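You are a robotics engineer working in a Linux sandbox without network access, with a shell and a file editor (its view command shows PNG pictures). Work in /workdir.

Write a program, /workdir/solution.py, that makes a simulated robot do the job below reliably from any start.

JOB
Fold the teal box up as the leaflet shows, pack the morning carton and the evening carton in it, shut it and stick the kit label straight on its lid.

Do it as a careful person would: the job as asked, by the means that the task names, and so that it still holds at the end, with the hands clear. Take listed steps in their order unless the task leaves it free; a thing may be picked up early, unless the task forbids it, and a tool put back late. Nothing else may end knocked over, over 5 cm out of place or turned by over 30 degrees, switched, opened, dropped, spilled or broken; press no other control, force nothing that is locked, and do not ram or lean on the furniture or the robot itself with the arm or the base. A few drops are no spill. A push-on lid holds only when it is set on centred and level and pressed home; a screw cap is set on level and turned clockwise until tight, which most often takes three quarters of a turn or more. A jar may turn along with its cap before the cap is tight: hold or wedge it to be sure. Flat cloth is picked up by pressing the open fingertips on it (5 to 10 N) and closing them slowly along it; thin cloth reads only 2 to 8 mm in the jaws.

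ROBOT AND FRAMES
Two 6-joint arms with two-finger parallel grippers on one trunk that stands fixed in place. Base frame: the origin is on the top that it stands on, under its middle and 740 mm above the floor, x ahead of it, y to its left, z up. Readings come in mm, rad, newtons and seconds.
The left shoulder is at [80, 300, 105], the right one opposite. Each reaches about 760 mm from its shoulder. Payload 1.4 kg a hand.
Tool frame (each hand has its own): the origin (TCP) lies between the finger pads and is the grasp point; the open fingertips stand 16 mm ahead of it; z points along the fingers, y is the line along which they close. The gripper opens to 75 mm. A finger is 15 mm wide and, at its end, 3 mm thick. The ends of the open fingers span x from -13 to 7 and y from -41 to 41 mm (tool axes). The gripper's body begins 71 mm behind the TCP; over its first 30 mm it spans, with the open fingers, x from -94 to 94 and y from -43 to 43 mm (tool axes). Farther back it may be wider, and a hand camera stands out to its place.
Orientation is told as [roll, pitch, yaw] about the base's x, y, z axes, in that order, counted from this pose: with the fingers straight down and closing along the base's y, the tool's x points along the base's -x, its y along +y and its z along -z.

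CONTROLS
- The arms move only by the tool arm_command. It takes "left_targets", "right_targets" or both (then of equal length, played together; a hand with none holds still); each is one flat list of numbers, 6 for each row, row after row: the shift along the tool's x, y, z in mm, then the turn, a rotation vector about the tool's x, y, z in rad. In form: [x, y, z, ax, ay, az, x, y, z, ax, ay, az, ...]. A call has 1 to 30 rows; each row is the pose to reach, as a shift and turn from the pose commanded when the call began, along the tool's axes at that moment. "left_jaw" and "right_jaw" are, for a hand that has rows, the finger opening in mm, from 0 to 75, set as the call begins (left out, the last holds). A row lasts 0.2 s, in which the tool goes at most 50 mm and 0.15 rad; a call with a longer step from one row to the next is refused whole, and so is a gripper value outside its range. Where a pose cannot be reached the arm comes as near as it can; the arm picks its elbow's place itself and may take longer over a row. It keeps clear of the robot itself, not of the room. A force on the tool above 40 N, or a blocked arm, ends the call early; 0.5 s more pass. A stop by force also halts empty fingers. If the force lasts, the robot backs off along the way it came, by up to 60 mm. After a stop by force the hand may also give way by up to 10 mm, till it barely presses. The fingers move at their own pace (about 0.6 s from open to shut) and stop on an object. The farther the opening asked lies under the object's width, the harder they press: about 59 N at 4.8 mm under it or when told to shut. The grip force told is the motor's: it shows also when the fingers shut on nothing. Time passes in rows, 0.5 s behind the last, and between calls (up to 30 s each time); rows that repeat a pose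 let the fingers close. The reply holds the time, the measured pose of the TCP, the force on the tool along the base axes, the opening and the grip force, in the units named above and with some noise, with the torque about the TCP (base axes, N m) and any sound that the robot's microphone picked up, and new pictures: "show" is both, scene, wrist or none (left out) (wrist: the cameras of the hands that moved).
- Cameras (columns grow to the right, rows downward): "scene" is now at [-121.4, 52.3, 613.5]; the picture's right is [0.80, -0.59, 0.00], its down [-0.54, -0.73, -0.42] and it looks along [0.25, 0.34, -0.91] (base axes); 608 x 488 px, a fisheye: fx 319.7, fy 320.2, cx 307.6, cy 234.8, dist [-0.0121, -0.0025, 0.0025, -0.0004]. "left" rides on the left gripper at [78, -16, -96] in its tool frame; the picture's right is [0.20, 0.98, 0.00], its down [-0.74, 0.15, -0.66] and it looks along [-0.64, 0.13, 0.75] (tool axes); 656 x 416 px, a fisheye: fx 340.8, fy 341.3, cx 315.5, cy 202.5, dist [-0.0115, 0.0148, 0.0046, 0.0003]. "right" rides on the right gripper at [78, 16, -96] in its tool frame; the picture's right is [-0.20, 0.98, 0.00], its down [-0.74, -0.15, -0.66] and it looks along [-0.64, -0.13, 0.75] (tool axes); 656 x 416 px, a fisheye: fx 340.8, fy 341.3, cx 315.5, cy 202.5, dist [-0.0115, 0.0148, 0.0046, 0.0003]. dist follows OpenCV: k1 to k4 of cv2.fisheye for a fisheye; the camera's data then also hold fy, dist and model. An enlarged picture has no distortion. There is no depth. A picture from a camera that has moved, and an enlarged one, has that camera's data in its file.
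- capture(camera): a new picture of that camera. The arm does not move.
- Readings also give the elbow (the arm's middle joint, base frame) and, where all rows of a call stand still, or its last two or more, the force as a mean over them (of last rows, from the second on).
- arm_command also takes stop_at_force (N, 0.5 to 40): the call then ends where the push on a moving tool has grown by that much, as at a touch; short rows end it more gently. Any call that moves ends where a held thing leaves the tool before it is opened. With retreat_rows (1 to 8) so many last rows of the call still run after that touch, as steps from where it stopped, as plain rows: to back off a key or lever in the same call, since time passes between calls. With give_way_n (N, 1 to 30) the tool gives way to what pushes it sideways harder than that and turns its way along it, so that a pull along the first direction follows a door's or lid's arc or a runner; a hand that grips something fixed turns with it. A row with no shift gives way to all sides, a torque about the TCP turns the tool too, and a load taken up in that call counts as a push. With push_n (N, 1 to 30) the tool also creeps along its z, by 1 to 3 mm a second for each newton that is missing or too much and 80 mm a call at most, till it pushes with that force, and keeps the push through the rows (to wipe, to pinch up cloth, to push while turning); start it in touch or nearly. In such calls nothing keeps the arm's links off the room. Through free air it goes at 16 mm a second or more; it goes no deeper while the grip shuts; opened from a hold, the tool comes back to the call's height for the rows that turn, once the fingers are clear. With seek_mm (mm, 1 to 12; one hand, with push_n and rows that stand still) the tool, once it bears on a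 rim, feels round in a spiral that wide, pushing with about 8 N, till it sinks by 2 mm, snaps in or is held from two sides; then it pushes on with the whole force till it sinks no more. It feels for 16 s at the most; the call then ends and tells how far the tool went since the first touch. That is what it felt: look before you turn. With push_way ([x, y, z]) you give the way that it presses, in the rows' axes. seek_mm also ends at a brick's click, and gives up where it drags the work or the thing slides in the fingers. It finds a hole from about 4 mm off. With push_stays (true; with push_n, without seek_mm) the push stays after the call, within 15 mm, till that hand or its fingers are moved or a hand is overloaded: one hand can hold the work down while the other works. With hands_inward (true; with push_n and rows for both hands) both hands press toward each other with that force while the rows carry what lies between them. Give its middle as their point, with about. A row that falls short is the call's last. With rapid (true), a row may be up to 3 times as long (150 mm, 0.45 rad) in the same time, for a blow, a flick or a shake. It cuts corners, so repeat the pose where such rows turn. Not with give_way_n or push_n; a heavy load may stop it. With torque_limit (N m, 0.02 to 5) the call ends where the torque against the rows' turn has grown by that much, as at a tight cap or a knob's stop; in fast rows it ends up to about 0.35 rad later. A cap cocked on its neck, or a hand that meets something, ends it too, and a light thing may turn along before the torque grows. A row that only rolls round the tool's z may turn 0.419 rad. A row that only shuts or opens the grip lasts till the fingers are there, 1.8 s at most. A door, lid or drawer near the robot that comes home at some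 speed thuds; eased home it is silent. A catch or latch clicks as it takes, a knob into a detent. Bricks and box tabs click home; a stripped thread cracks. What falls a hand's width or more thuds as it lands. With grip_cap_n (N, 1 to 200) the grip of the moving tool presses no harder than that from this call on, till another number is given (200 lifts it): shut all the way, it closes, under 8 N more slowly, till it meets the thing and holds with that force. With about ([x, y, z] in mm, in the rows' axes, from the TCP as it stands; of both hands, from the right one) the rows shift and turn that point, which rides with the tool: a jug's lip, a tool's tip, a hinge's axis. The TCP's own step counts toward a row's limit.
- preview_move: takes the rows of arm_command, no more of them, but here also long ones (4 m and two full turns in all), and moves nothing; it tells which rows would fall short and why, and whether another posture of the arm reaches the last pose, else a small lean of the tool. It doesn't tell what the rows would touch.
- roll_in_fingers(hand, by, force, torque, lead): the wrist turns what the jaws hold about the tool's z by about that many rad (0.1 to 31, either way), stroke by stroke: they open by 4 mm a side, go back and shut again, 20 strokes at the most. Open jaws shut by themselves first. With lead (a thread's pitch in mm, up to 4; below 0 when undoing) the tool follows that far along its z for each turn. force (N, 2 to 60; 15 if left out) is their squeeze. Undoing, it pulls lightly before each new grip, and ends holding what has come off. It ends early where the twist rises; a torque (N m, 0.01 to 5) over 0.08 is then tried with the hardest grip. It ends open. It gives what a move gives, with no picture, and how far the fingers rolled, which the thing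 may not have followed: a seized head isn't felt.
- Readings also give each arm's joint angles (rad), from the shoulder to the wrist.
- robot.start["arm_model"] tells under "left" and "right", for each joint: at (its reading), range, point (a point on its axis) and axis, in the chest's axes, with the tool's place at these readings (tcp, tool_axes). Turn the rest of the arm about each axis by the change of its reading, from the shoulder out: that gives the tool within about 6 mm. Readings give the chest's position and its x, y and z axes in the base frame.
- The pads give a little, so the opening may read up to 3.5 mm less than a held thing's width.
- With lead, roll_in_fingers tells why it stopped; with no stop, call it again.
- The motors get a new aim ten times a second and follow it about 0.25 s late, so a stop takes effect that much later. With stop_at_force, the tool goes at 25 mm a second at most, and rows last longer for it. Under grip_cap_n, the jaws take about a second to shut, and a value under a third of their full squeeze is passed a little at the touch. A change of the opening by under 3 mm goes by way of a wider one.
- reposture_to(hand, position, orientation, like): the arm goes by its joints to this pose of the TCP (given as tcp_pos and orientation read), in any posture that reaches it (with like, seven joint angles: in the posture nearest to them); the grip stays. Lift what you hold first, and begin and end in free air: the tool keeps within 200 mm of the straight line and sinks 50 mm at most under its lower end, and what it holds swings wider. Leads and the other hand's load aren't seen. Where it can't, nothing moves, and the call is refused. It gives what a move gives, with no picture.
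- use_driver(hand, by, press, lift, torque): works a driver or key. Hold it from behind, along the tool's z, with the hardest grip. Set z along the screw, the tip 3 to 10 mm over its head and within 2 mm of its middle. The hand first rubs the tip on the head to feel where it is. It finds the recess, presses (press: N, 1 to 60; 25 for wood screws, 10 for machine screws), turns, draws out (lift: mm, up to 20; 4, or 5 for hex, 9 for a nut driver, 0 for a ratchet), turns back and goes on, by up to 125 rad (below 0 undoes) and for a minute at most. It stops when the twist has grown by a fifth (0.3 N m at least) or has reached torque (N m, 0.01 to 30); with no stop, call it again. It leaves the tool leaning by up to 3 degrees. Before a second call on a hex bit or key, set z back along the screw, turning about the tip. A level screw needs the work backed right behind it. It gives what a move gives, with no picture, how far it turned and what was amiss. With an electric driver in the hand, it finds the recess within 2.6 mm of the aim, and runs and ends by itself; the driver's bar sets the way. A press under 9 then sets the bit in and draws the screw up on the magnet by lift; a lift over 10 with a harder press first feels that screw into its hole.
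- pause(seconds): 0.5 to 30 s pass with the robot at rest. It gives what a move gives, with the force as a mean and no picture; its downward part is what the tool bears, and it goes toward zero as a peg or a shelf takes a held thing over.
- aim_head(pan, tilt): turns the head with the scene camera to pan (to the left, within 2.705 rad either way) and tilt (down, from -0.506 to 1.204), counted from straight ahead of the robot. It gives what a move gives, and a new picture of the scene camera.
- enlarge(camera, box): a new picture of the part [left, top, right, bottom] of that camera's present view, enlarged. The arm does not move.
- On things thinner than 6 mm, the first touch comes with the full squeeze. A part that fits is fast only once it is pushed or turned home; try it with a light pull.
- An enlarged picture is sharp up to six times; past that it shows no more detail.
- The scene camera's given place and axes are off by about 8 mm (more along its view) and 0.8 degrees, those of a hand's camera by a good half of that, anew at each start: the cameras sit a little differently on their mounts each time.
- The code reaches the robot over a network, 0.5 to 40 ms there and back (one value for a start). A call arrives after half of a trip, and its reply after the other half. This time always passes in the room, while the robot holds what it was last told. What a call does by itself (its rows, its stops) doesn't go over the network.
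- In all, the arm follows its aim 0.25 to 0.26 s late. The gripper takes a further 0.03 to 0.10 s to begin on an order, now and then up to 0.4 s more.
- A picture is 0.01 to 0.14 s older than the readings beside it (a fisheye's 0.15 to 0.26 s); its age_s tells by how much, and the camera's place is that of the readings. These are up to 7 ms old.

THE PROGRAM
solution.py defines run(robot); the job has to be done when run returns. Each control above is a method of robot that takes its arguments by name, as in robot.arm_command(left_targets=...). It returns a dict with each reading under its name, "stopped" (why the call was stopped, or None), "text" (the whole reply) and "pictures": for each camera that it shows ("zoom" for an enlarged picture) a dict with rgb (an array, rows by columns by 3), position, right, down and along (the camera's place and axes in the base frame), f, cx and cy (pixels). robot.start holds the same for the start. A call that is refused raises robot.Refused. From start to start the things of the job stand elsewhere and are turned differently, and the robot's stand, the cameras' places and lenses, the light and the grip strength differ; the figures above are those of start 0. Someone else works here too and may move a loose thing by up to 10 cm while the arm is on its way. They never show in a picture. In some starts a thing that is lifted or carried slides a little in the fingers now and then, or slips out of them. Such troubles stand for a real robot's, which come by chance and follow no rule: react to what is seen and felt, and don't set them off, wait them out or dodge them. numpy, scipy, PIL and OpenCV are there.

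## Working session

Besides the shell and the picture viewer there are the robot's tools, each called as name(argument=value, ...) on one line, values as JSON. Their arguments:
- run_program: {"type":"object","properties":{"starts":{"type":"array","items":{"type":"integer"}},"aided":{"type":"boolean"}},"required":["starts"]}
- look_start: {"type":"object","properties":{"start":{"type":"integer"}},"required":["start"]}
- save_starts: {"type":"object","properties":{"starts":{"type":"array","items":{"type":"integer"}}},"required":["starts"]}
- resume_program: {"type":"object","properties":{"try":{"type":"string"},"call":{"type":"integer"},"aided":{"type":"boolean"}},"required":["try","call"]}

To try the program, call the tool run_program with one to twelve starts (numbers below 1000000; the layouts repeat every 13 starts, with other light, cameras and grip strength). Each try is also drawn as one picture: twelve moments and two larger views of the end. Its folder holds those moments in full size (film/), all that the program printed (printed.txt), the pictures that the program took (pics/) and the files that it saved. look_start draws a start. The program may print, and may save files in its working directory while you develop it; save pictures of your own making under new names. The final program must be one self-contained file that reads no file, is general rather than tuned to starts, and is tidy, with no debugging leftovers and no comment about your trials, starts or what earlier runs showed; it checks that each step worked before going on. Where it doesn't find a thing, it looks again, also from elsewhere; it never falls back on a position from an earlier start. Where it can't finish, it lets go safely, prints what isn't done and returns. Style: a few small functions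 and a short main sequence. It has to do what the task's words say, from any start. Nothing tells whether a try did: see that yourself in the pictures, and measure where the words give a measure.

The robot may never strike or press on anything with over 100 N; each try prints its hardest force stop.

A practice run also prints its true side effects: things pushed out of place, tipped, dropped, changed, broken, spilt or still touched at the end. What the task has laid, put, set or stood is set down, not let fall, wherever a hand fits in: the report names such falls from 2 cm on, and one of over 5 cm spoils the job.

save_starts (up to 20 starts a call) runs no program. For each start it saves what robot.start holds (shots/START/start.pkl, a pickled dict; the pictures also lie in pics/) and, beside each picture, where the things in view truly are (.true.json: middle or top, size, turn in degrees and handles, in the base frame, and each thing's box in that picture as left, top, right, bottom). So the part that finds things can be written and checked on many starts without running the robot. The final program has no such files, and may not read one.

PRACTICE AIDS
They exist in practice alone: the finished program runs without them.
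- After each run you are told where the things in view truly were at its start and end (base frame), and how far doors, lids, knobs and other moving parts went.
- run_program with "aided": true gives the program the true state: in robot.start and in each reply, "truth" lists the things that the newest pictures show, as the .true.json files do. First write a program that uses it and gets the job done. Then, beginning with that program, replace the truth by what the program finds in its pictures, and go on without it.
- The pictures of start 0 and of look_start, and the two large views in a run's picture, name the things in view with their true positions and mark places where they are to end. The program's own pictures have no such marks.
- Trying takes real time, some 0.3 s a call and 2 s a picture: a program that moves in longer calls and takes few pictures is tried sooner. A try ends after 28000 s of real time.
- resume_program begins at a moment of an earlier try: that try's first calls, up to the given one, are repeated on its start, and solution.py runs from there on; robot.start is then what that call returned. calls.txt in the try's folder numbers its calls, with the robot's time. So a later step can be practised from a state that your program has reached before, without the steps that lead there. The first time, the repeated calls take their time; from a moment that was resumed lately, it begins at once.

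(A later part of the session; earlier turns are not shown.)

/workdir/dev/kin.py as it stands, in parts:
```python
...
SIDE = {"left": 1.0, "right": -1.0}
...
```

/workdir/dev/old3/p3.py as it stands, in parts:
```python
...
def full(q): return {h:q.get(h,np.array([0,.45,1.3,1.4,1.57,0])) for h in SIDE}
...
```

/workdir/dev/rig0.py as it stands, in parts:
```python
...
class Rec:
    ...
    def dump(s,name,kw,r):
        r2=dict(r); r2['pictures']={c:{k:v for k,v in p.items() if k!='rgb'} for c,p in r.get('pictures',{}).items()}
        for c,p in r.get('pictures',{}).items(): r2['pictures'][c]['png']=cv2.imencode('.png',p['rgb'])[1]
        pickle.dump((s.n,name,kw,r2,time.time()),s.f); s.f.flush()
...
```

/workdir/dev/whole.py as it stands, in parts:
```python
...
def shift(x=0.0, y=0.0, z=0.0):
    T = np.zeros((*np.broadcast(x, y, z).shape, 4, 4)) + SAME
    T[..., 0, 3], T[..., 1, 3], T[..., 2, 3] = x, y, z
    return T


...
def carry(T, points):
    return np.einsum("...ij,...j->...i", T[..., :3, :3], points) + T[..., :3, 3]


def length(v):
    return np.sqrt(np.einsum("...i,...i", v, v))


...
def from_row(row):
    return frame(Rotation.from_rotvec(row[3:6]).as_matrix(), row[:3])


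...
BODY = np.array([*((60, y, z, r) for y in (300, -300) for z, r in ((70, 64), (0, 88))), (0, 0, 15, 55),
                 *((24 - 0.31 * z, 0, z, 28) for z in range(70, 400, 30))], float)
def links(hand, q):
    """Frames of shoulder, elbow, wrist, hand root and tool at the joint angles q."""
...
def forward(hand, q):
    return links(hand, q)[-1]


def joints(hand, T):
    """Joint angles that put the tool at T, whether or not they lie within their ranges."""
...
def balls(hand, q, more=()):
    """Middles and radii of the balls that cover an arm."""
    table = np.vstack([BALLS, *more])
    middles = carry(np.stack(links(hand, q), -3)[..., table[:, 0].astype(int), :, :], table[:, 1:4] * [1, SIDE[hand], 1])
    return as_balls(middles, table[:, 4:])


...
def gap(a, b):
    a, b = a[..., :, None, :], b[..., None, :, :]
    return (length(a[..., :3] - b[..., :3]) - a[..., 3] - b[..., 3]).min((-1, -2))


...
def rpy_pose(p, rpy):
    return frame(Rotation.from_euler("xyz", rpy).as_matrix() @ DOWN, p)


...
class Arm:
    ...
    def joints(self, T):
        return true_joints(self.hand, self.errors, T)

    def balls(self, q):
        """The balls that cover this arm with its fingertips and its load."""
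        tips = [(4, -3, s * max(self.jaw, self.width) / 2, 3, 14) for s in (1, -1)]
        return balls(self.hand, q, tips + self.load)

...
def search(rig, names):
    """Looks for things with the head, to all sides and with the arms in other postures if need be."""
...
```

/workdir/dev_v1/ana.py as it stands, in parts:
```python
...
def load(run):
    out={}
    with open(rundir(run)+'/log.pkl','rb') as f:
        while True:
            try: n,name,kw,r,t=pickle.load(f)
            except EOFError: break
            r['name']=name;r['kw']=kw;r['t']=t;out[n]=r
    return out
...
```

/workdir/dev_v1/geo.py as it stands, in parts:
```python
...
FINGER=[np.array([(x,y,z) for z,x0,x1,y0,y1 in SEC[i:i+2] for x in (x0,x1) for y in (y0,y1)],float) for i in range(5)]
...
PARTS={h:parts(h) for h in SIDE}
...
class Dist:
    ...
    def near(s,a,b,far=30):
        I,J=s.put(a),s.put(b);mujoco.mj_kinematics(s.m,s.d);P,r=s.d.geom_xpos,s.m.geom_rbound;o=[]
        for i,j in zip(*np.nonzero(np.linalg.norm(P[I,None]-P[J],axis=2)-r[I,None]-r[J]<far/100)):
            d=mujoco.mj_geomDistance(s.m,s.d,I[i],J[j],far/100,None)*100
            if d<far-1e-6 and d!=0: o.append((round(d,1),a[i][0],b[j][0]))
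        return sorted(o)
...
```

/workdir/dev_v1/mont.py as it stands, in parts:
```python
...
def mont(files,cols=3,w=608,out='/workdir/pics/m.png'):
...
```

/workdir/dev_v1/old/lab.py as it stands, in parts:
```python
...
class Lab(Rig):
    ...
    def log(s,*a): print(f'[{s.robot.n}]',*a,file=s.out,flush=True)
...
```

```bash
cd /workdir/runs; sed -n '/=== call 165/,/poor fit/p' 074_start12/out.txt | grep -v follow | cut -c1-330; echo; sed -n '/=== call 152/,/=== call 177/p' 074_start3/out.txt | cut -c1-200; echo;  sed -n '/=== call 125/,/=== call 283/p' 074_start4/out.txt | grep -E -A1 'tipped|TROUBLE|>>|slid' | cut -c1-200
```

```text
=== call 165 t=310 real=470 fold_walls
[165] goal [188.9  95.4 -88. ] 15 now 9  
[165] >> bend_front right 9  
[167] tipped r:(35.8 132.7 29.4) e(0.6 -1.3 1.6) F(-0.2 0.2 -0.2) w0.2  box[190,89,13]-83/12 B29
[170] located q0.99 B(176.7 87.4 -83.0) err(-0.4 -0.6 0.1) B35/37 B-0 
TROUBLE the box does not stay on its back ['bend_front', 'tip_over']
[170] then l:(275.9 189.1 212.0) e(0.8 -0.6 3.3) F(-0.1 0.4 -1.0) w0.1 r:(486.2 96.1 209.6) e(-0.5 0.5 0.8) F(0.1 0.1 -0.3) w0.2  box[188,89,2]-83/0 B37
[171] located q0.99 B(176.7 87.5 -83.0) err(-0.5 -0.5 0.1) B35/37 B0 F1/0 
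[171] >> bend_back left 15  
[186] located q0.99 B(175.2 87.7 -82.4) err(-0.8 -1.0 -0.3) B46/48 
=== call 187 t=370 real=535 fold_walls
[187] goal [209.8  88.8 -90.1] 15 now 0  
[189] pushed 7 [212.4  92.  -89.2] l:(82.3 -73.8 2.8) e(1.6 -3.3 0.6) F(0.0 1.6 -1.2) w0.1  box[218,92,2]-91/0 B45
[192] located q0.99 B(206.6 90.3 -91.0) err(-0.3 -0.8 0.1) B43/45 
[192] goal [209.8  88.8 -90.1] 15 now 15  
[192] >> bend_front left 15  
[194] tipped l:(35.5 131.4 27.5) e(0.3 -2.5 -0.3) F(0.3 -0.0 0.7) w0.1  box[233,92,37]-91/42 B44
[197] located q0.83 B(208.8 89.8 -90.9) err(0.5 -14.5 0.2) B43/44 B-44 
[200] pinched l:(22.5 -43.1 103.1) e(-2.9 5.3 5.1) F(0.1 -0.9 -0.8) w2.6  box[228,88,33]-91/38 B42 F38
TROUBLE a pose was out of reach ['park', 'travel', 'release']
[203] then l:(27.0 -67.8 37.8) e(0.0 0.0 0.0) F(-0.0 0.0 0.0) w50.5 r:(472.8 130.7 212.7) e(0.0 0.0 0.0) F(0.0 0.0 0.0) w0.2  box[225,88,2]-92/0 B43 F55 <203:left hand out of reach, approached as far as the arm can: row 6 (row 6: the arm would meet the robot's body; s>
[206] poor fit 0.00   <205:heard: thud, thud>

=== call 152 t=269 real=461 fold_walls
[152] goal [190.3 119.7 -90.1] 15 now 14  
[152] >> bend_front right 14  
[154] tipped r:(34.6 133.3 31.6) e(-0.6 -0.7 3.8) F(-0.2 0.2 -0.6) w0.1  box[183,130,12]-91/11 B29
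[157] located q0.98 B(183.4 126.5 -90.9) err(0.4 -0.3 -0.1) B37/37 B-1 
TROUBLE the box does not stay on its back ['bend_front', 'tip_over']
[157] then l:(260.0 144.5 209.9) e(0.5 0.7 1.2) F(-0.0 -0.0 -0.4) w0.1 r:(508.1 155.1 212.3) e(0.3 -0.6 3.5) F(0.2 1.0 -1.7) w0.1  box[182,130,2]-91/0 B37
[158] located q0.99 B(183.5 126.5 -90.9) err(0.4 -0.3 -0.1) B36/37 B-0 F1/0 
[158] goal [219.1 133.3 -95.2] 15 now 8  
[160] pushed 6 [220.6 129.8 -94.5] l:(27.8 -83.7 3.3) e(-1.4 -5.2 1.0) F(0.6 2.1 -0.2) w0.1  box[213,130,2]-95/0 B40
[163] located q0.99 B(215.4 127.4 -95.3) err(-0.4 -0.4 0.4) B39/40 
[163] goal [219.1 133.3 -95.2] 15 now 13  
[163] >> bend_front left 15  
[165] tipped l:(35.0 131.2 26.9) e(-0.2 -2.8 -0.9) F(0.2 0.3 1.0) w0.1  box[226,129,34]-96/39 B41
[168] located q0.82 B(217.2 126.5 -95.3) err(0.8 -12.6 0.5) B41/41 B-42 
[171] pinched l:(23.2 -44.7 100.9) e(-2.2 8.2 7.7) F(-0.4 -0.9 -1.7) w2.7  box[225,125,33]-95/38 B41 F34
[176] located q0.93 B(222.7 120.9 -95.9) err(0.2 -0.1 -0.1) B40/42 F55/55 
=== call 177 t=343 real=536 fold_walls

[145] >> bend_front left -18  
[147] tipped l:(36.1 132.7 28.9) e(0.9 -1.3 1.1) F(-0.1 0.1 -0.5) w0.0  box[171,-107,12]-84/11 B27
[150] located q0.92 B(169.2 -107.4 -85.6) err(0.1 -0.0 -0.2) B33/34 B0 
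TROUBLE the box does not stay on its back ['bend_front', 'tip_over']
[150] then l:(476.1 199.4 208.9) e(-1.0 -0.3 0.1) F(0.1 -0.2 -0.0) w0.0 r:(288.2 142.0 209.1) e(0.2 1.9 0.4) F(0.1 -0.0 0.0) w0.0  box[169,-107,2]-84/0 B34
--
[151] >> bend_back right 15  
[156] follow 49.0 [-0.3  0.7  0.3] r:(93.5 149.3 96.2) e(0.8 -0.7 0.4) F(-0.4 -1.1 -0.9) w0.0  box[169,-107,2]-84/0 B51
--
[192] >> bend_front left -27  
[194] tipped l:(34.9 133.2 29.3) e(-0.3 -0.8 1.5) F(-0.0 0.1 -0.1) w0.0  box[158,-61,18]-107/18 B34
[197] located q0.96 B(155.5 -59.6 -108.4) err(-0.2 -0.9 -0.0) B38/39 B-0 
TROUBLE the box does not stay on its back ['bend_front', 'tip_over']
[197] then l:(474.9 27.1 208.7) e(-1.3 -0.0 -0.0) F(0.0 -0.3 0.0) w0.0 r:(252.6 266.5 210.3) e(0.4 -2.4 1.6) F(-0.1 0.5 -0.9) w0.0  box[155,-60,2]-107/0 B39
--
[203] >> bend_front left 11  
[205] tipped l:(34.7 133.3 27.8) e(-0.5 -0.7 0.0) F(0.2 -0.1 0.5) w0.0  box[178,-66,19]-121/19 B34
[208] located q0.96 B(175.5 -63.8 -122.6) err(-0.3 -1.0 -0.3) B38/39 B-0 
TROUBLE the box does not stay on its back ['bend_front', 'tip_over']
[208] then l:(458.4 -110.3 208.6) e(-2.5 -0.3 -0.1) F(0.5 0.1 -0.5) w0.0 r:(186.7 302.2 212.0) e(1.2 -1.5 3.3) F(-0.3 0.7 -1.5) w0.0  box[175,-64,2]-121/0 B39
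--
[229] >> bend_front left 9  
[231] tipped l:(34.9 133.2 28.0) e(-0.3 -0.8 0.2) F(0.2 -0.2 0.4) w0.0  box[191,-48,24]-127/25 B40
[234] located q0.85 B(190.2 -44.1 -128.3) err(-0.1 -4.4 0.0) B39/39 B-24 
--
[243] >> raise_back right -13  
[243] better left 13 [227.  -66.4 -90.3]  
--
TROUBLE a pose was out of reach ['move_box', 'slide', 'move']
[251] then l:(450.4 102.4 212.8) e(0.0 0.0 0.0) F(-0.0 0.0 0.0) w49.5 r:(35.0 -75.6 38.2) e(0.0 0.0 0.0) F(0.0 0.0 0.0) w2.7  box[217,-56,3]-105/1 B43 F90 <251:right hand out of reach, approached as f
--
[255] >> raise_back left -0  
[255] better left 14 [239.7 -70.4 -93.8]  
--
[264] slid [239.7 -70.4 -93.8] l:(60.2 -45.8 37.8) e(-3.2 4.4 2.9) F(0.5 -0.7 -6.9) w2.6  box[245,-67,2]-92/0 B48 F90
[265] located q0.79 B(245.2 -69.2 -93.4) err(0.1 -0.9 -0.1) B46/48 
```

```bash
cd /workdir/dev; cat find.py plan.py lay.py
```

```text
from rig import *

# ---- Finding things ----

LANES = np.arange(-400, 401, 10.0)
TOPS = {"blank": CARD, "morning": 17, "evening": 17, "label": 75}


def screens(rig):
    """Balls round all of the robot that may stand before the head's camera."""
    return np.vstack([arm.balls(joints(arm.hand, arm.pose)) for arm in rig.arms.values()] + [BODY[BODY[:, 2] > 0]]) + [0, 0, 0, 7]


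def look_about(rig, pan=0.0):
    rig.scene = View(rig.call("aim_head", pan=pan, tilt=1.1)["pictures"]["scene"], rig.scene_error, screens(rig))
    return rig.scene


def look_at(rig, points, border=15):
    """An enlarged picture of the points from the head's camera."""
    uv, size = rig.scene.pixels(points), np.array(rig.scene.red.shape[::-1])
    half = min(np.ptp(uv, axis=0).max() / 2 + border, size[1] / 2 - 1)
    middle = np.clip((uv.min(0) + uv.max(0)) / 2, half, size - half - 1)
    part = np.r_[middle - half, middle + half].astype(int).tolist()
    return View(rig.robot.enlarge(camera="scene", box=part)["pictures"]["zoom"], rig.scene_error, screens(rig))


def recognise(view, name, guess, span, turns=range(0, 360, 10)):
    """The pose of a thing's top face in the plane of a guess and within a span of it, or None."""
    cell = 7 if name == "blank" else 3
    score, T = match(view, name, match(view, name, guess, span, turns, cell)[1], 2 * cell, range(-7, 8), cell / 3)
    steps, drawn = np.arange(-270.0, 270), np.full((540, 540), 255, np.uint8)
    for colour, corners in PATTERNS[name]:
        cv2.fillConvexPoly(drawn, np.int32(corners) + 270, colour)
    seen = view.plan(view.colours, T, steps, steps)
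    shown = min(seen[drawn == colour, colour].mean() for colour in dict(PATTERNS[name]))
    view.score = score + round(shown, 1) * 100  # dev
    return T if score > 0.35 and shown > 0.5 else None


def search(rig, names):
    """Looks for things with the head, to all sides and with the arms in other postures if need be."""
    found = {}
    for pan, lean in itertools.product((0.0, -0.8, 0.8), (0, 0.45, -0.35)):
        for arm in rig.arms.values():
            arm.park(PARKED + lean * np.array([1, 1, -1, 0, 0, 0]))
        look_about(rig, pan)
        for name in [name for name in names if name not in found]:
            span, cell, border = (350, 7, 150) if name == "blank" else (700, 4, 55)
            rough = match(rig.scene, name, shift(150, 0, TOPS[name]), span, range(0, 360, 10), cell)[1]
            if (T := recognise(view := look_at(rig, [rough[:3, 3]], border), name, rough, 45)) is not None:
                found[name] = T
            rig.note(f"search {name} {view.score:.2f} {place_of(rough if T is None else T) * [1, 1, 57.3]}")  # dev
        if len(found) == len(names):
            break
    rig.park()
    if pan or lean:
        look_about(rig)
    rig.check(len(found) == len(names), f"not to be seen: {', '.join(set(names) - set(found))}")
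    return found


def find_borders(rig):
    """Finds, lane by lane, how far the dark table lies free ahead: up to its edge or to the foot of the standing leaflet."""
    xs, view = np.arange(200, 620, 4.0), rig.scene
    points = np.stack(np.meshgrid(xs, LANES, [0]), -1)[:, :, 0]
    view.screens = np.vstack([view.screens, [(x, y, height * 0.7, radius + 25) for x, y, radius, height, _ in rig.obstacles()]])
    grey = view.plan(view.green, SAME, xs, LANES)
    hidden = view.screened(points) | (grey == 0) | (panel_at(carry(inverse(rig.box), points)) < 255)
    rise = np.log(grey[:, 4:] + 1) - np.log(grey[:, :-4] + 1)
    steps = median_filter(rise * ~maximum_filter(hidden, (3, 9))[:, 2:-2], (3, 1)) > 0.2
    border = np.where(steps.any(1), steps.argmax(1) + 3, len(xs) - 1)
    seen = (hidden & (xs > 290) & (xs < xs[border, None])).sum(1) < 3
    seen[border.argmin()] |= not seen.any()
    rig.borders = median_filter(np.minimum(xs[border], np.interp(LANES, LANES[seen], median_filter(xs[border[seen]], 7))), 5)
    # Where the table is deep, what cuts the view of it short is something that stands on it.
    if np.percentile(rig.borders, 80) > 450:
        rig.walls = [(x + 135, y, 140, 265, 0.45) for x, y in zip(rig.borders[::4], LANES[::4]) if x < 480]
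    rig.note(f"borders {rig.borders[::4].astype(int)} walls {len(rig.walls)}")  # dev


def survey(rig):
    """Finds the flat blank, the cartons, the label and the free part of the table."""
    rig.things, rig.walls = search(rig, TOPS), []
    rig.box = shift(z=-CARD) @ rig.things.pop("blank")
    find_borders(rig)


def locate(rig, panels=()):
    """Finds the box anew, with the angles of its loose walls and of some more panels."""
    if rig.scene is None:
        return
    panels = dict.fromkeys([wall for wall, fast in (("back", 180), ("front", 82)) if 0 < rig.folds.get(wall, 0) < fast] + list(panels))
    ranges = {name: (-70, 0) if name == "base" else (0, 110) for name in panels}
    box, folds, share = fit_box(look_at(rig, rig.card()), rig.box, rig.folds, ranges)
    if share < 0.6 and not any(arm.trail for arm in rig.arms.values()):
        rig.note(f"poor fit {share:.2f}")  # dev
        rig.park()
        agreement, steps = overlap(look_about(rig), rig.box), np.arange(-140, 141, 20)
        places = rig.box @ place(*grid(steps, steps, np.arange(-0.9, 1, 0.15)))
        rig.box = rough_fit(rig.scene, best((agreement(B, rig.folds), B) for B in places)[1], rig.folds, {})[0]
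        box, folds, share = fit_box(look_at(rig, rig.card(), 25), rig.box, rig.folds, ranges)
    rig.fitted = box, folds, share, panels  # dev
    rig.note("located", box=True)  # dev
    rig.check(share > 0.4, "the box does not look as it should")
    rig.box = box
    rig.folds.update({name: folds[name] if abs(folds[name]) > 7 else 0 for name in panels})
from find import *

# ---- Choosing the box's place by rehearsing a step ----

# The mast and the arms' feet as posts; flat card slides under them.
FEET = np.array([(18, 0, 26, 400, 0.25), (60, 300, 44, 150, 0), (60, -300, 44, 150, 0)])


class StandIn(Arm):
    """An arm that only notes the stations that it is sent to."""

    pose = property(lambda self: self.goal)
    felt = property(lambda self: self.push)

    def travel(self, station, jaw=None):
        self.release()
        self.rig.play({self: self.way([station], 999)[-1:]}, jaw)

    def park(self):
        self.release()
        self.rig.busy.pop(self.hand, None)


class Rehearsal(Rig):
    """Goes through a step without the robot, to tell how much room the arms would have with the box at other places."""

    def __init__(self, rig, hand, step):
        super().__init__(rig.robot)
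        self.real, self.folds, self.borders, self.walls = rig, dict(rig.folds), 0 * LANES, rig.walls
        self.arms, self.busy, self.moments = {hand: StandIn(self, hand) for hand in SIDE}, {}, []
        self.shapes = {tuple(self.folds.items())}
        step(self.arms[hand])

    def check(self, good, complaint):
        pass

    def call(self, control, **arguments):
        pass

    def play(self, paths, jaw=None, cap=200):
        self.shapes.add(tuple(self.folds.items()))
        for arm, path in paths.items():
            arm.jaw = arm.jaw if jaw is None else jaw
            for arm.goal, arm.push in path[::-5][::-1]:
                self.busy[arm.hand] = arm.goal, arm.push, arm.jaw
                self.moments.append(dict(self.busy))

    def room(self, places):
        rooms, known = [], {}
        for moment in self.moments:
            for hand, (T, push, jaw) in moment.items():
                if id(T) not in known:
                    arm = self.real.arms[hand]
                    q = arm.joints(places @ T)
                    # The robot keeps clear of itself by the poses that it is told, which lead by what the joints give.
                    led = q + give(hand, q, places[..., :3, :3] @ push)
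                    known[id(T)] = own = balls(hand, np.stack([joints(hand, places @ T), led]))
                    rooms += [arm.room(places @ T, jaw), leeway(led) + 12, body_gap(own[1])]
            if len(moment) == 2:
                rooms.append(gap(*(known[id(T)][..., :13, :] for T, *_ in moment.values())).min(0))
        self.rooms = rooms  # dev
        return np.min(rooms, 0)


def crowding(places, points, posts):
    """How badly points of the box would be in the way of posts at each of the places; low posts matter less."""
    spots = as_balls(carry(places[..., None, :, :], points))
    return np.max([((25 - post_gap(spots, post[None])) / 10) ** 3 * min(post[3] / 60, 1) for post in posts], 0, initial=0)


def overhang(rig, places, points):
    """How far points of the box lie beyond the free table."""
    spots = carry(places[..., None, :, :], np.array(points, float))
    return (spots[..., 0] - np.interp(spots[..., 1], LANES, rig.borders)).max(-1)


def ill_luck(rig, attempt, places):
    """How often an attempt has gone wrong with the box at about each of the places."""
    return sum(np.exp(-length(place_of(inverse(B) @ places) / [30, 30, 0.2]) ** 2) for failed, B in rig.mishaps if failed == attempt)


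def judge(rig, hand, step, spare=8):
    """A function that tells how good places of the box are for a step: by the room, up to 15, less what speaks against them."""
    rehearsal = Rehearsal(rig, hand, step)
    rims = np.array([folded(dict(folds))[::5] for folds in rehearsal.shapes])
    passed, raised = (np.unique(np.vstack(points), axis=0) for points in (rims, rims[:, rims[..., 2].max(0) > 15]))

    def merit(places):
        over = overhang(rig, places, [(-70, 51.5, 0), (70, 51.5, 0)]) + spare
        against = crowding(places, passed, rig.obstacles()) + crowding(places, raised, FEET) + 2 * np.maximum(over, 0)
        return np.minimum(rehearsal.room(places), 15) - against - 6 * ill_luck(rig, (step, hand), places)

    return merit


def all_of(*merits):
    return lambda places: np.min([merit(places) for merit in merits], 0)


def any_of(*merits):
    return lambda places: np.max([merit(places) for merit in merits], 0)


def best_place(rig, merit, start):
    """The best merit that a random search finds not needlessly far from a start, and its place."""
    found = start
    for spread in (1, 1, 0.4, 0.15):
        others = place_of(found) + spread * rig.chance.uniform(-1, 1, (250, 3)) * [70, 200, 0.6]
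        places = np.concatenate([[found], place(*others.T)])
        score, found = best(zip(merit(places) - length(place_of(inverse(start) @ places) * [0.02, 0.02, 3]), places))
    return score, found
from plan import *

# ---- The flat blank: learning the arms' errors from it, and laying it out ----

# The middle and the mean radius of its friction on the table.
BALANCE, SPREAD = np.array([0.0, 50.0, 0.0]), 125.0
# Spots on the right half of its edge where a fingertip may push it, with the way inward.
EDGES = [(20, -110.3, 0, 1), (70, -110.3, 0, 1), (131, -78, -1, 0), (185, -47, 0, 1), (210.5, -28, -1, 0), (210.5, 28, -1, 0),
         (185, 47, 0, -1), (131, 78, -1, 0), (127, 170, -1, 0), (105, 194, -0.33, -0.94), (73, 230, -1, 0), (30, 262, 0, -1)]


def viewpoints(arm, count):
    """Widely differing poses above the middle of the table, from each of which the hand's camera sees much of the blank."""
    rig = arm.rig
    rim, middle = carry(rig.box, RIM_POINT[::3]), [215, 0.5 * rig.box[1, 3] + 60 * SIDE[arm.hand], 0]

    def draw(roll):
        p = middle + rig.chance.uniform([-110, -130, 35], [110, 130, 110])
        away = unit((p - [60, 300 * SIDE[arm.hand], 0]) * [1, 1, 0])
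        lean = rig.chance.uniform(-0.1, 0.9) * away + rig.chance.uniform(-0.5, 0.5) * np.cross(away, Z)
        return aim(p, lean - Z, -away) @ turn("z", roll + rig.chance.uniform(-0.3, 0.3))

    for roll in np.linspace(-1.5, 1.5, count):
        poses = np.array([draw(roll) for _ in range(300)])
        poses = poses[arm.room(poses) > 28][:12]
        cameras = (poses @ mount(arm.hand))[:, None]
        rays = unit(carry(inverse(cameras), rim))
        seen = (rays[..., 2] > 0.6) & (np.abs(rays[..., 1] + 0.15) < 0.4)
        yield from poses[np.argsort((seen * unit(cameras[..., :3, 3] - rim)[..., 2]).sum(1))[-1:]]


def calibrate(rig):
    """Learns the errors of both arms and of the head's camera, and the blank's exact place, from their views of it."""
    sights, tips, before = {}, {}, rig.box
    for hand, arm in rig.arms.items():
        looks = []
        for T in viewpoints(arm, 11):
            arm.travel(T, jaw=OPEN)
            looks.append((arm.look(), arm.q))
        arm.park()
        sights[hand] = [(q, *sight) for view, q in looks if (sight := sight_blank(view, rig.box))]
        rig.note(f"sights {len(sights[hand])} of {len(looks)}")  # dev
        rig.check(len(sights[hand]) > 5, f"the {hand} hand's camera hardly sees the box")
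        tips[hand] = looks[0][0], sight_fingertips([view for view, _ in looks], mount(hand))
    locate(rig)
    rig.check(length(place_of(inverse(before) @ rig.box)) < 12, "the box was moved while the hands looked at it")
    errors, blank, rest = fit_errors(sights, tips, rig.box)
    sight = sight_blank(view := look_at(rig, rig.card()), rig.box)
    rig.note(f"calibrated {rest:.2f}")  # dev
    rig.check(sight and rest < 4, "the cameras' views of the box do not agree")
    rig.box, rig.scene_error = blank, rig.scene_error @ inverse(view.pose) @ blank @ sight[0]
    for hand, arm in rig.arms.items():
        arm.errors = errors[hand]


def list_pushes(edges):
    """The ways to push the blank: the spot on its edge, the direction and how the blank then moves, step by step."""
    pushes = []
    for (x, y, dx, dy), s, slant in itertools.product(edges, (1, -1), (-0.3, 0, 0.3)):
        spot, way = np.array([s * x, y, 0.0]), carry(turn("z", slant), [s * dx, dy, 0])
        spin = np.cross(spot - BALANCE, way) / (SPREAD**2 + np.sum((spot - BALANCE) ** 2))
        step = shift(*spot + 8 * way) @ turn("z", 8 * spin[2]) @ shift(*-spot)
        pushes.append((spot, way, [np.linalg.matrix_power(step, n) for n in range(26)]))
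    return [np.array(column) for column in zip(*pushes)]


def pushing_pose(arm, spot, way, places):
    """The room for it and the pose in the blank's frame with which trailing fingertips can follow it through the places."""
    across = np.cross(way, Z)
    poses = np.array([aim(spot, lean * across - trail * way - Z, camera) for trail in (0.15, 0.4)
                      for lean in (-0.6, -0.3, 0, 0.3, 0.6) for camera in (across, -across, way)])
    poses = poses @ shift(np.where(poses[:, 2, 0] > 0, 5, -5.8), 0, -16.3)
    ends = np.array([places[0] @ shift(*-20 * way), places[-1]])
    return best(zip(arm.room(np.vstack([ends, shift(z=40) @ ends, places[::4]])[:, None] @ poses).min(0), poses))


def plan_push(rig, goal):
    """The push that brings the blank nearest to the goal: its spot's number, arm, pose and direction, and the places passed."""
    spots, ways, steps = list_pushes([edge for edge in EDGES if edge[1] < 51 or not rig.folds.get("back")])
    places = rig.box @ steps
    off = length(carry(places, BALANCE) - carry(goal, BALANCE))
    rearmost = carry(places[..., None, :, :], RIM_POINT[RIM_CORNER])[..., 0].min(-1)
    risk = 7 * np.sqrt(crowding(places, folded(rig.folds)[::5], rig.obstacles()))
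    risk += 4 * np.maximum(overhang(rig, places, [BALANCE]) + 30, 0) + 5 * np.maximum(-110 - rearmost, 0)
    cost = np.hypot(0.8 * off, 150 * place_of(inverse(goal) @ places)[..., 2]) + 0.3 * off
    cost += risk + 2 * np.maximum.accumulate(risk, 1) + [[150 * ill_luck(rig, i // 3, rig.box)] for i in range(len(spots))]
    for i, n in zip(*np.unravel_index(np.argsort(cost[:, 1:], None), (len(spots), 25))):
        for arm in sorted(rig.arms.values(), key=lambda arm: arm.side * carry(rig.box, spots[i])[1]):
            room, T = pushing_pose(arm, spots[i], ways[i], places[i, :n + 2])
            if room > 10:
                return int(i) // 3, arm, T, ways[i], places[i, :n + 2]
    raise Trouble("the flat box lies out of reach")


def push_blank(arm, T, way, places):
    rig, poses = arm.rig, np.vstack([[places[0] @ shift(*-16 * way)], places @ shift(*-2 * way)]) @ T
    pushes = np.vstack([0 * Z, 0 * Z, 1.2 * places[1:, :3, :3] @ way]) - 0.6 * Z
    # Beyond the table's edge the card droops, so the fingertips go lower there.
    poses = shift(z=-np.clip(0.4 * (overhang(rig, poses, [TIP]) - 15), 0, 10)) @ poses
    arm.travel(shift(z=40) @ poses[0], jaw=1)
    arm.will_leave()
    arm.move(shift(z=8) @ poses[0], *zip(poses, pushes), step=9)
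    rig.note(f"pushed {len(places)} {place_of(places[-1]) * [1, 1, 57.3]}", arm)  # dev
    arm.leave(shift(z=12) @ places[-1] @ shift(*-6 * way) @ T, shift(z=40) @ places[-1] @ T)
    rig.box = places[-1]
    arm.park()
    locate(rig)


def lay_out(rig, steps):
    """Pushes the blank to a place that suits the steps, with its lid pointing away from the robot."""
    merit = all_of(*(any_of(*(judge(rig, hand, step, 35) for hand in SIDE)) for step in steps))
    start = rig.box if rig.box[0, 1] > 0.6 else place(np.median(rig.borders) - 110, rig.box[1, 3] / 2, -np.pi / 2)
    _, goal = best_place(rig, lambda places: merit(places) - 30 * (1 - places[..., 0, 1]), start)
    for pushes in range(16):
        rig.note(f"goal {place_of(goal) * [1, 1, 57.3]} {merit(goal):.0f} now {merit(rig.box):.0f}")  # dev
        if merit(rig.box) > merit(goal) - 6 - pushes:
            return
        number, arm, T, way, places = plan_push(rig, goal)
        rig.mishaps.append((number, rig.box))
        push_blank(arm, T, way, places)
        start, end, now = carry(np.array([places[0], places[-1], rig.box]) @ T, TIP)
        if length(now - start) > 0.3 * length(end - start):
            rig.mishaps.pop()
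    raise Trouble("the flat box could not be brought between the arms")
```

```bash
cd /workdir/dev; ls ../runs/074_start12/film ../runs/074_start3/film | tr '\n' ' '; sed -n '/^BODY/,/^def body_gap/p' kin.py | head -70; sed -n '/^def body_gap/,$p' kin.py; python3 -c "
from PIL import Image
import glob
print(Image.open(glob.glob('/workdir/runs/074_start12/film/07*')[0]).size, Image.open('/workdir/runs/074_start12/film.png').size)"
```

```text
../runs/074_start12/film: 00_0s.png 01_14s.png 02_42s.png 03_73s.png 04_96s.png 05_111s.png 06_155s.png 07_206s.png 08_263s.png 09_330s.png 10_428s.png 11_434s.png  ../runs/074_start3/film: 00_0s.png 01_26s.png 02_66s.png 03_102s.png 04_135s.png 05_203s.png 06_252s.png 07_360s.png 08_503s.png 09_622s.png 10_740s.png 11_761s.png BODY = np.array([*((60, y, z, r) for y in (300, -300) for z, r in ((70, 64), (0, 88))), (0, 0, 15, 55),
                 *((24 - 0.31 * z, 0, z, 28) for z in range(70, 400, 30))], float)


def links(hand, q):
    """Frames of shoulder, elbow, wrist, hand root and tool at the joint angles q."""
    s, q = SIDE[hand], np.moveaxis(q, -1, 0)
    shoulder = shift(60, 300 * s, 105) @ turn("z", -s * q[0]) @ shift(20) @ turn("y", q[1])
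    elbow = shoulder @ shift(z=UPPER_ARM) @ turn("y", q[2] - np.pi / 2)
    wrist = elbow @ shift(245, 0, 60) @ turn("y", q[3])
    root = wrist @ shift(WRIST) @ turn("z", s * (q[4] - np.pi / 2))
    tool = root @ turn("x", -s * q[5]) @ (shift(HAND, 0, -CRANK) @ turn("y", np.pi / 2))
    return shoulder, elbow, wrist, root, tool


def forward(hand, q):
    return links(hand, q)[-1]


def joints(hand, T):
    """Joint angles that put the tool at T, whether or not they lie within their ranges."""
    s = SIDE[hand]
    x, y, z = np.moveaxis(carry(T, [-CRANK, 0, -HAND]) - [60, 300 * s, 105], -1, 0)
    R = turn("z", -np.arctan2(y, x)) @ T
    swing, pitch = np.arcsin(np.clip(R[..., 1, 2], -1, 1)), np.arctan2(R[..., 0, 2], R[..., 2, 2]) % (2 * np.pi) - np.pi / 2
    out, up = np.hypot(x, y) - 20 - WRIST * np.cos(pitch), z + WRIST * np.sin(pitch)
    bend = np.arccos(np.clip((out**2 + up**2 - UPPER_ARM**2 - FOREARM**2) / (2 * UPPER_ARM * FOREARM), -1, 1))
    lean = np.arctan2(out, up) - np.arctan2(FOREARM * np.sin(bend), UPPER_ARM + FOREARM * np.cos(bend))
    elbow, R = bend + FOREARM_BEND, turn("z", -swing) @ turn("y", -pitch) @ R
    roll = np.arctan2(R[..., 1, 0], -R[..., 2, 0])
    return np.stack([-s * np.arctan2(y, x), lean, elbow, pitch - lean - elbow + np.pi / 2, np.pi / 2 + s * swing, -s * roll], -1)


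def levers(hand, q):
    """How the fingertips move with each joint, in metres for a radian."""
    shoulder, elbow, wrist, root, tool = (F[..., :3, :] for F in links(hand, q))
    s, foot = SIDE[hand], shoulder[..., 3] * Z + [60, 300 * SIDE[hand], 0]
    axes = np.stack([-s * unit(foot * Z), shoulder[..., 1], elbow[..., 1], wrist[..., 1], s * root[..., 2], -s * root[..., 0]], -2)
    pivots = np.stack([foot] + [F[..., 3] for F in (shoulder, elbow, wrist, root, root)], -2)
    return 1e-3 * np.cross(axes, carry(tool, TIP)[..., None, :] - pivots)


def give(hand, q, push):
    """How far the soft joints give way when the fingertips exert a force, short of where the arm would count as blocked."""
    arms = levers(hand, q)
    angles = np.einsum("...ij,...j->...i", arms, push) / STIFFNESS
    return angles / np.maximum(length(np.einsum("...ij,...i->...j", arms, angles)) / 0.078, 1)[..., None]


def balls(hand, q, more=()):
    """Middles and radii of the balls that cover an arm."""
    table = np.vstack([BALLS, *more])
    middles = carry(np.stack(links(hand, q), -3)[..., table[:, 0].astype(int), :, :], table[:, 1:4] * [1, SIDE[hand], 1])
    return as_balls(middles, table[:, 4:])


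def as_balls(points, radius=0):
    return np.concatenate([points, 0 * points[..., :1] + radius], -1)


def gap(a, b):
    a, b = a[..., :, None, :], b[..., None, :, :]
    return (length(a[..., :3] - b[..., :3]) - a[..., 3] - b[..., 3]).min((-1, -2))


def body_gap(own):
def body_gap(own):
    """The least gap between a hand and its own upper arm or the robot's fixed parts."""
    return np.minimum(gap(own[HAND_BALLS], own[UPPER_BALLS]), gap(own[HAND_BALLS], BODY))


def post_gap(a, posts):
    """The least gap between balls and upright posts, which are given by x, y, radius, height and taper."""
    a = a[..., None, :]
    aside = length(a[..., :2] - posts[:, :2]) - posts[:, 2] + posts[:, 4] * a[..., 2]
    return (np.maximum(aside / np.hypot(1, posts[:, 4]), a[..., 2] - posts[:, 3]) - a[..., 3]).min((-1, -2), initial=999)


def leeway(q):
    """The joints' least distance from their limits, reckoned as millimetres of room."""
    return 200 * (np.minimum(q - LOW, HIGH - q).min(-1) - 0.02)


def rpy_pose(p, rpy):
    return frame(Rotation.from_euler("xyz", rpy).as_matrix() @ DOWN, p)


def pose_rpy(T):
    return Rotation.from_matrix(T[:3, :3] @ DOWN).as_euler("xyz")
(640, 400) (1280, 1000)
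```

View /workdir/runs/074_start12/film.png

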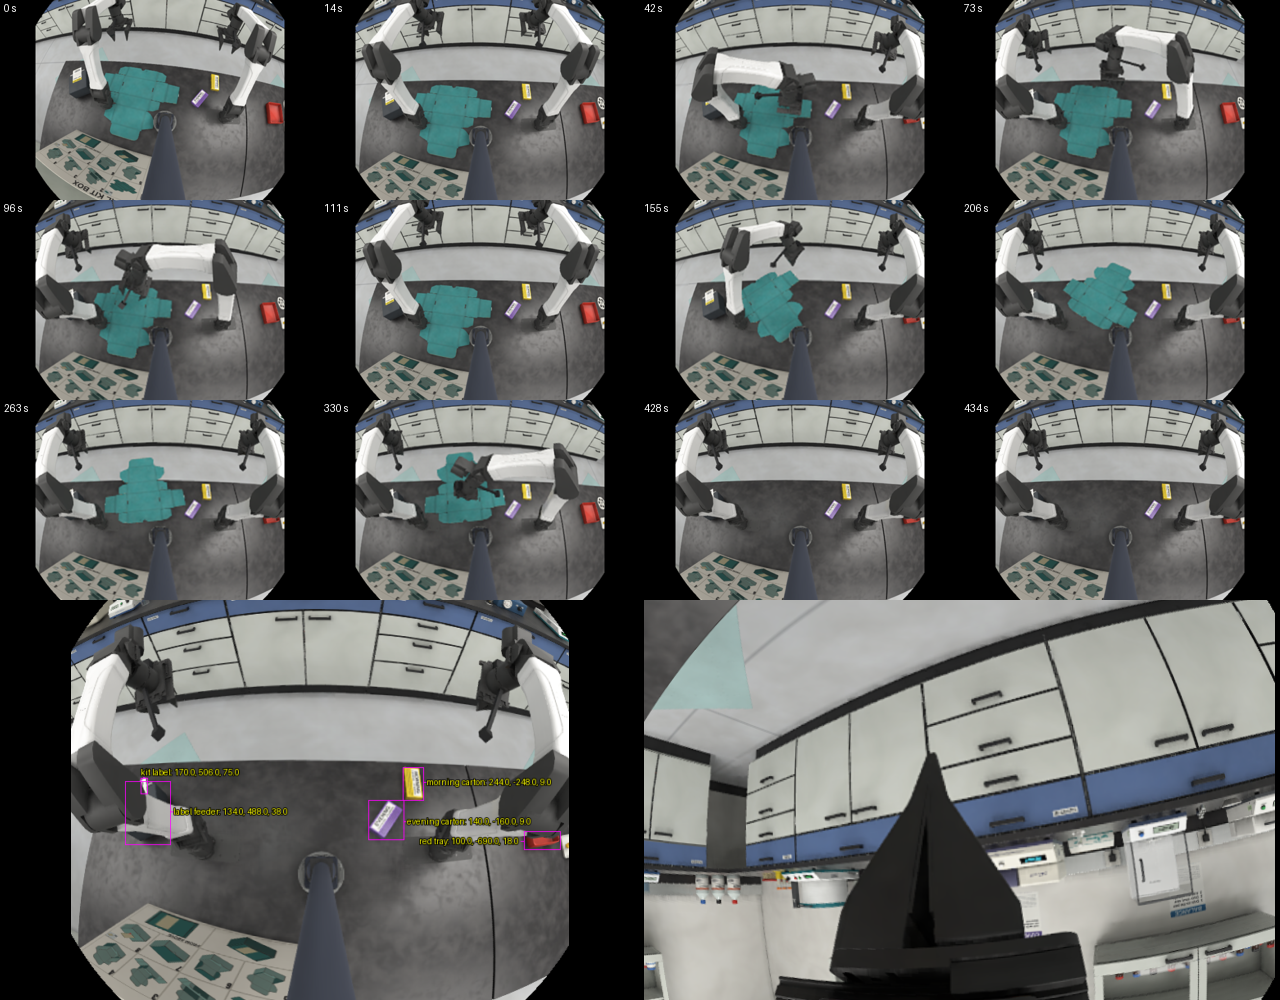

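```bash
cd /workdir/dev; cat ana.py | head -24; cat meet.py; cat > g_.py <<'E'
from ana import *
from lab import *
import glob,re
for d in sorted(glob.glob('/workdir/runs/'+sys.argv[1]+'_*')):
    s=d.split('start')[1];L=load(f'{int(sys.argv[1])}_{s}')
    for n,r in L.items():
        t=r.get('text','') or ''
        m=re.search(r'(\w+) hand out of reach.*',t)
        if m: print(s,n,r['name'],m[0][:260],np.round(r[m[1]+'_joint angles'],2).tolist(),len(r['kw'].get(m[1]+'_targets',[]))//6)
        if r.get('stopped'): print(s,n,r['stopped'][:90],*[f"{h[0]}:{np.round(r[h+'_tcp_pos'])} F{r[h+'_force']}" for h in SIDE if h in r['stopped']])
E
python3 g_.py 074; sed -n '/^BALLS/,/^BODY/p' kin.py; grep -n -E '^(LOW|HIGH|STIFF|FRICTION|TIP|CORNER|UPPER_ARM|WRIST)' kin.py
```

```text
import sys,glob,pickle,json,numpy as np,cv2
sys.path.insert(0,'/workdir/dev')
from PIL import Image
from kin import *
from rig0 import project
from mont import mont
def rundir(run):
    a=str(run).split("_"); return sorted(glob.glob(f"/workdir/runs/{int(a[0]):03d}_"+(f"start{a[1]}" if len(a)>1 else "*")))[0]
def load(run):
    out={}
    with open(rundir(run)+'/log.pkl','rb') as f:
        while True:
            try: n,name,kw,r,t=pickle.load(f)
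            except EOFError: break
            r['name']=name;r['kw']=kw;r['t']=t;out[n]=r
    return out
def pic(run,n,cam=None):
    f=sorted(glob.glob(f'{rundir(run)}/pics/{n:03d}_{cam or "*"}.png'))[0]
    p=json.load(open(f[:-3]+'json'));p={k:(np.array(v) if isinstance(v,list) else v) for k,v in p.items()};p['rgb']=np.array(Image.open(f).convert('RGB'));return p
def tool(r,h): return rpy_pose(r[h+'_tcp_pos'],r[h+'_orientation'])
def ortho(p,T,xr,yr,s=3,grid=10):
    xs=np.arange(xr[0],xr[1],1/s);ys=np.arange(yr[1],yr[0],-1/s)
    X,Y=np.meshgrid(xs,ys);uv=project(p,carry(T,np.stack([X,Y,0*X],-1))).astype(np.float32)
    im=cv2.remap(p['rgb'],uv[...,0],uv[...,1],cv2.INTER_CUBIC)
from ana import *
from rig import *
np.set_printoptions(precision=2,suppress=True,linewidth=200)
for r in sys.argv[1:]:
    L=load(r);T={}
    for n in sorted(L):
        k=L[n]['kw']
        if L[n]['name']=='reposture_to': T[k['hand']]=rpy_pose(k['position'],k['orientation'])
        for h in SIDE:
            if h+'_targets' in k and L[n]['name']=='arm_command':
                P=[T.get(h,SAME)@from_row(x) for x in np.reshape(k[h+'_targets'],(-1,6))];T[h]=P[-1]
                if t:=L[n].get(h+' hand out of reach, approached as far as the arm can'):
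                    q=joints(h,tool(L[n],h));b=balls(h,q);D=length(b[:14,None,:3]-BODY[:,:3])-b[:14,None,3]-BODY[:,3];D[10:,:4]=99
                    print(r,n,h,len(P),t[:110],q,tool(L[n],h)[:3,3].round(),'up',gap(b[:10],b[14:19]).round(),'body',D.min().round(),*np.unravel_index(D.argmin(),D.shape),'cam-fore',gap(b[4:5],b[10:14]).round(),'cam',b[4,:3].round())
1 101 arm_command right hand out of reach, approached as far as the arm can: row 30 (row 30: the arm would meet the robot's body; short by 8.0 mm and 0.035 rad) [0.97, -0.11, 0.0, 2.6, 0.9, 1.05, 0.83] 30
10 316 stopped in row 13 (left hand): the arm was blocked; the commanded pose is now the measured l:[342.  87.  64.] F[0.2, 1.5, 0.1]
11 235 arm_command right hand out of reach, approached as far as the arm can: row 4 (row 4: the arm would meet the robot's body; short by 3.0 mm and 0.07 rad) [1.05, -0.74, 0.0, 2.78, 0.18, 1.66, -0.06] 21
11 236 arm_command right hand out of reach, approached as far as the arm can: row 4 (row 4: the arm would meet the robot's body; short by 5.0 mm and 0.105 rad) [0.97, -0.76, 0.0, 2.78, 0.22, 1.58, 0.03] 30
11 246 stopped in row 2 (left hand): the force on the tool passed its limit at 40 N (the readings l:[104.  37.  33.] F[-0.9, 2.6, 1.6]
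12 203 arm_command left hand out of reach, approached as far as the arm can: row 6 (row 6: the arm would meet the robot's body; short by 8.0 mm and 0.0 rad) [1.08, -0.64, 0.0, 2.58, 0.66, 1.43, -0.48] 9
4 251 arm_command right hand out of reach, approached as far as the arm can: row 9 (row 9: the arm would meet the robot's body; short by 4.0 mm and 0.035 rad) [1.08, -0.6, 0.0, 2.58, 0.56, 1.44, -0.23] 16
4 252 arm_command right hand out of reach, approached as far as the arm can: row 5 (row 5: the arm would meet the robot's body; short by 8.0 mm and 0.087 rad) [1.08, -0.6, 0.0, 2.58, 0.57, 1.43, -0.23] 11
5 108 stopped in row 7 (left hand): the force on the tool passed its limit at 40 N (the readings l:[  9. 148.  23.] F[-1.2, 1.4, 0.6]
5 151 stopped in row 5 (left hand): the force on the tool passed its limit at 40 N (the readings l:[196. 169.  19.] F[-1.6, 0.4, 1.8]
5 215 arm_command right hand out of reach, approached as far as the arm can: row 30 (row 30: the arm would meet the robot's body; short by 34.0 mm and 0.122 rad) [1.46, 0.4, 0.0, 1.7, 0.52, 1.24, -1.45] 30
7 71 stopped in row 7 (right hand): the force on the tool passed its limit at 40 N (the reading r:[127.  99.  48.] F[0.1, 0.8, 0.0]
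7 412 stopped in row 13 (right hand): the held thing left the tool; the commanded pose is now th l:[267. 187.  56.] F[0.0, -1.6, 0.0] r:[196.  39.  69.] F[-0.1, 1.3, 2.9]
7 444 arm_command left hand out of reach, approached as far as the arm can: row 9 (row 9: the arm would meet the robot's body; short by 19.0 mm and 0.017 rad) [-0.39, -0.48, 0.0, 2.86, 0.3, 0.46, 0.34] 10
BALLS = np.array([(4, -18, 0, -28, 26), (3, 0, 0, 0, 37), (2, 74, 0, 68, 36), (2, 12, 0, 16, 44), (4, 82, -15, -107, 18),
                  (4, -44, 0, -115, 38), *((4, x, y, -74, r) for x, r in ((-77, 24), (-11, 30)) for y in (-25, 25)),
                  *((1, x, 0, 60, 40) for x in (65, 130, 195)), (1, 0, 0, 0, 55),
                  *((0, 0, 0, z, 41) for z in (200, 150, 100, 50)), (0, 0, 0, 0, 50)], float)
HAND_BALLS, UPPER_BALLS = np.s_[..., :10, :], np.s_[..., 14:19, :]
# The same for the arms' feet and for the head's mast: middle and radius.
BODY = np.array([*((60, y, z, r) for y in (300, -300) for z, r in ((70, 64), (0, 88))), (0, 0, 15, 55),
103:UPPER_ARM, FOREARM, FOREARM_BEND = 264.0, np.hypot(245.0, 60.0), np.arctan2(60.0, 245.0)
104:WRIST, HAND, CRANK = 74.0, 166.3, 44.0
105:LOW = np.array([-2.0, -1.536, 0.6, -1.536, 0.035, -2.059])
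106:HIGH = np.array([1.85, 2.059, 3.054, 1.536, 3.107, 2.059])
107:STIFFNESS = np.array([80.0, 80.0, 80.0, 10.0, 10.0, 10.0])
108:FRICTION = np.array([0.003, 0.0105, 0.010, 0.005, 0.007, 0.006])
109:TIP, CORNER = (0.5, 0.0, 16.0), (5.8, 0.0, 16.0)
```

```bash
cd /workdir/dev; cat > g_.py <<'E'
from ana import *
from lab import *
import glob,re,os
# all commanded rows of all runs: (hand, q, refused)
def rows(d):
    L={}
    with open(d+'/log.pkl','rb') as f:
        while True:
            try: n,name,kw,r,t=pickle.load(f)
            except EOFError: break
            r['name']=name;r['kw']=kw;r.pop('pictures',0);L[n]=r
    T={};out=[];prev=None
    for n in sorted(L):
        r=L[n];k=r['kw']
        if r['name']=='reposture_to': T[k['hand']]=rpy_pose(k['position'],k['orientation'])
        if r['name']=='arm_command':
          t=r['text']
          for h in SIDE:
            if h+'_targets' in k and T.get(h) is not None:
                P=np.array([T[h]@from_row(x) for x in np.reshape(k[h+'_targets'],(-1,6))]);T[h]=P[-1];Q=joints(h,P)
                m=re.search(h+r" hand out of reach.*?\(row (\d+): the arm would meet the robot's body",t)
                if m: i=int(m[1])-1;out+=[(h,q,0,d[-14:],n,r[h+'_gripper_width']) for q in Q[:i]]+[(h,Q[i],1,d[-14:],n,r[h+'_gripper_width'])]
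                elif 'out of reach' not in t and not r['stopped']: out+=[(h,q,0,d[-14:],n,r[h+'_gripper_width']) for q in Q]
          if r['stopped'] or 'out of reach' in t: T={}
    return out
C=pickle.load(open('/tmp/rows.pkl','rb')) if os.path.exists('/tmp/rows.pkl') else {}
for d in sorted(glob.glob('/workdir/runs/0[6-9]*')+glob.glob('/workdir/runs/1*')):
    if d not in C and os.path.exists(d+'/log.pkl'): C[d]=rows(d)
pickle.dump(C,open('/tmp/rows.pkl','wb'))
A=[x for v in C.values() for x in v];print(len(A))
np.set_printoptions(precision=2)
for h,q,bad,d,n,w in A:
    if bad:
        b=balls(h,q);D=length(b[:14,None,:3]-BODY[:,:3])-b[:14,None,3]-BODY[:,3];D[10:,:4]=99;c=b[4,:3]-[60,300*SIDE[h],0]
        print(d,n,h[0],q,'tcp',forward(h,q)[:3,3].round(),'up',gap(b[:10],b[14:19]).round(),'body',D.min().round(),*np.unravel_index(D.argmin(),D.shape),'cam',c.round(),length(c[:2]).round())
E
python3 g_.py
```

```text
33102
uns/066_start5 119 r [ 1.73  0.51  1.49  0.68  1.59 -0.57] tcp [ 11. 170.  58.] up 214.0 body 18.0 12 12 cam [ -1. 359. 119.] 359.0
uns/066_start7 110 l [ 1.45 -0.12  2.26  1.37  1.36 -1.06] tcp [ 77. 183.  66.] up 38.0 body 50.0 0 0 cam [100. -90. 170.] 135.0
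uns/068_start1 108 r [0.86 0.05 2.5  1.   1.09 0.2 ] tcp [  57. -174.   16.] up 18.0 body 20.0 9 3 cam [ -4.  91. 147.] 91.0
uns/068_start5 135 r [ 1.6   0.36  1.79  0.39  1.44 -1.12] tcp [ 66. 175.  56.] up 197.0 body 47.0 0 1 cam [ 89. 381. 108.] 391.0
uns/074_start1 101 r [ 0.95 -0.11  2.62  0.94  1.1   0.77] tcp [  30. -166.   16.] up 17.0 body 12.0 9 3 cam [-45. 134. 151.] 141.0
ns/074_start11 235 r [ 1.02 -0.75  2.79  0.2   1.63  0.  ] tcp [198. -94.  60.] up 37.0 body 24.0 4 3 cam [ 50. 103.  60.] 115.0
ns/074_start12 203 l [ 1.14 -0.66  2.59  0.67  1.46 -0.43] tcp [144. 118.  59.] up -3.0 body 8.0 4 0 cam [ 62. -56. 105.] 83.0
uns/074_start4 251 r [ 1.04 -0.59  2.59  0.58  1.4  -0.29] tcp [ 154. -107.   53.] up 2.0 body 11.0 4 2 cam [54. 71. 96.] 89.0
uns/074_start5 215 r [ 1.52  0.44  1.71  0.47  1.2  -1.52] tcp [ 66. 193.  49.] up 202.0 body 31.0 0 1 cam [117. 435. 100.] 451.0
uns/074_start7 444 l [-0.52 -0.43  2.77  0.57  0.4   0.07] tcp [237. 223.  75.] up -3.0 body 0.0 4 0 cam [ 52. -44. 116.] 68.0
```

```bash
cd /workdir/dev; cat > h_.py <<'E'
from ana import *
from geo import *
C=pickle.load(open('/tmp/rows.pkl','rb'));A=[x for v in C.values() for x in v]
rng=np.random.default_rng(0)
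def samp(v,n):
    w=rng.dirichlet(np.ones(len(v))*.15,n);return np.r_[v,w@v]
def pts(h,q,w):
    F=links(h,q);o=[]
    for i in (2,3,4):
        P=np.vstack([samp(v,40) for n,v in PARTS[h][i]]);o.append(carry(F[i][:,None],P))
    for s in (1,-1):
        P=np.vstack([samp(v*[1,s,1],25) for v in FINGER]);o.append(carry((F[4]@shift(y=s*w/2))[:,None],P))
    P=np.concatenate(o,1).reshape(-1,3);P[:,1]=abs(P[:,1]);return P
ok=[];bad=[]
for h in SIDE:
    Q=np.array([q for hh,q,b,*_ in A if hh==h and not b]);W=np.array([x[-1] for x in A if x[0]==h and not x[2]])
    b=balls(h,Q)[:,:10];near=(np.hypot(b[...,0]-60,abs(b[...,1])-300)<210)&(b[...,2]<170);k=near.any(1)
    ok.append(pts(h,Q[k],W[k]))
ok=np.vstack(ok);bad=[np.vstack([pts(h,q[None],np.array([w])) for _ in range(5)]) for h,q,b,d,n,w in A if b]
ims=[];S=1.5
for z0,z1 in ((-10,20),(20,45),(45,70),(70,95),(95,120),(120,150)):
    im=np.full((420,420,3),255,np.uint8)
    def put(P,c):
        P=P[(P[:,2]>z0)&(P[:,2]<z1)];u=((340-P[:,1])*S).astype(int);v=((210-P[:,0])*S).astype(int);k=(u>=0)&(u<420)&(v>=0)&(v<420);im[v[k],u[k]]=c
    put(ok,(150,200,150))
    for i,P in enumerate(bad): put(P,[(255,0,0),(0,0,255),(200,0,200),(0,0,0),(255,128,0)][i%5])
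    for y in range(100,340,50): cv2.line(im,(int((340-y)*S),0),(int((340-y)*S),420),(200,200,200));cv2.putText(im,str(y),(int((340-y)*S),412),0,.35,0)
    for x in range(-50,210,50): cv2.line(im,(0,int((210-x)*S)),(420,int((210-x)*S)),(200,200,200));cv2.putText(im,str(x),(2,int((210-x)*S)),0,.35,0)
    cv2.putText(im,f'z {z0}..{z1}',(300,395),0,.5,0);ims.append(im)
mont(ims,3,420)
E
python3 h_.py
```

```text
(no output)
```

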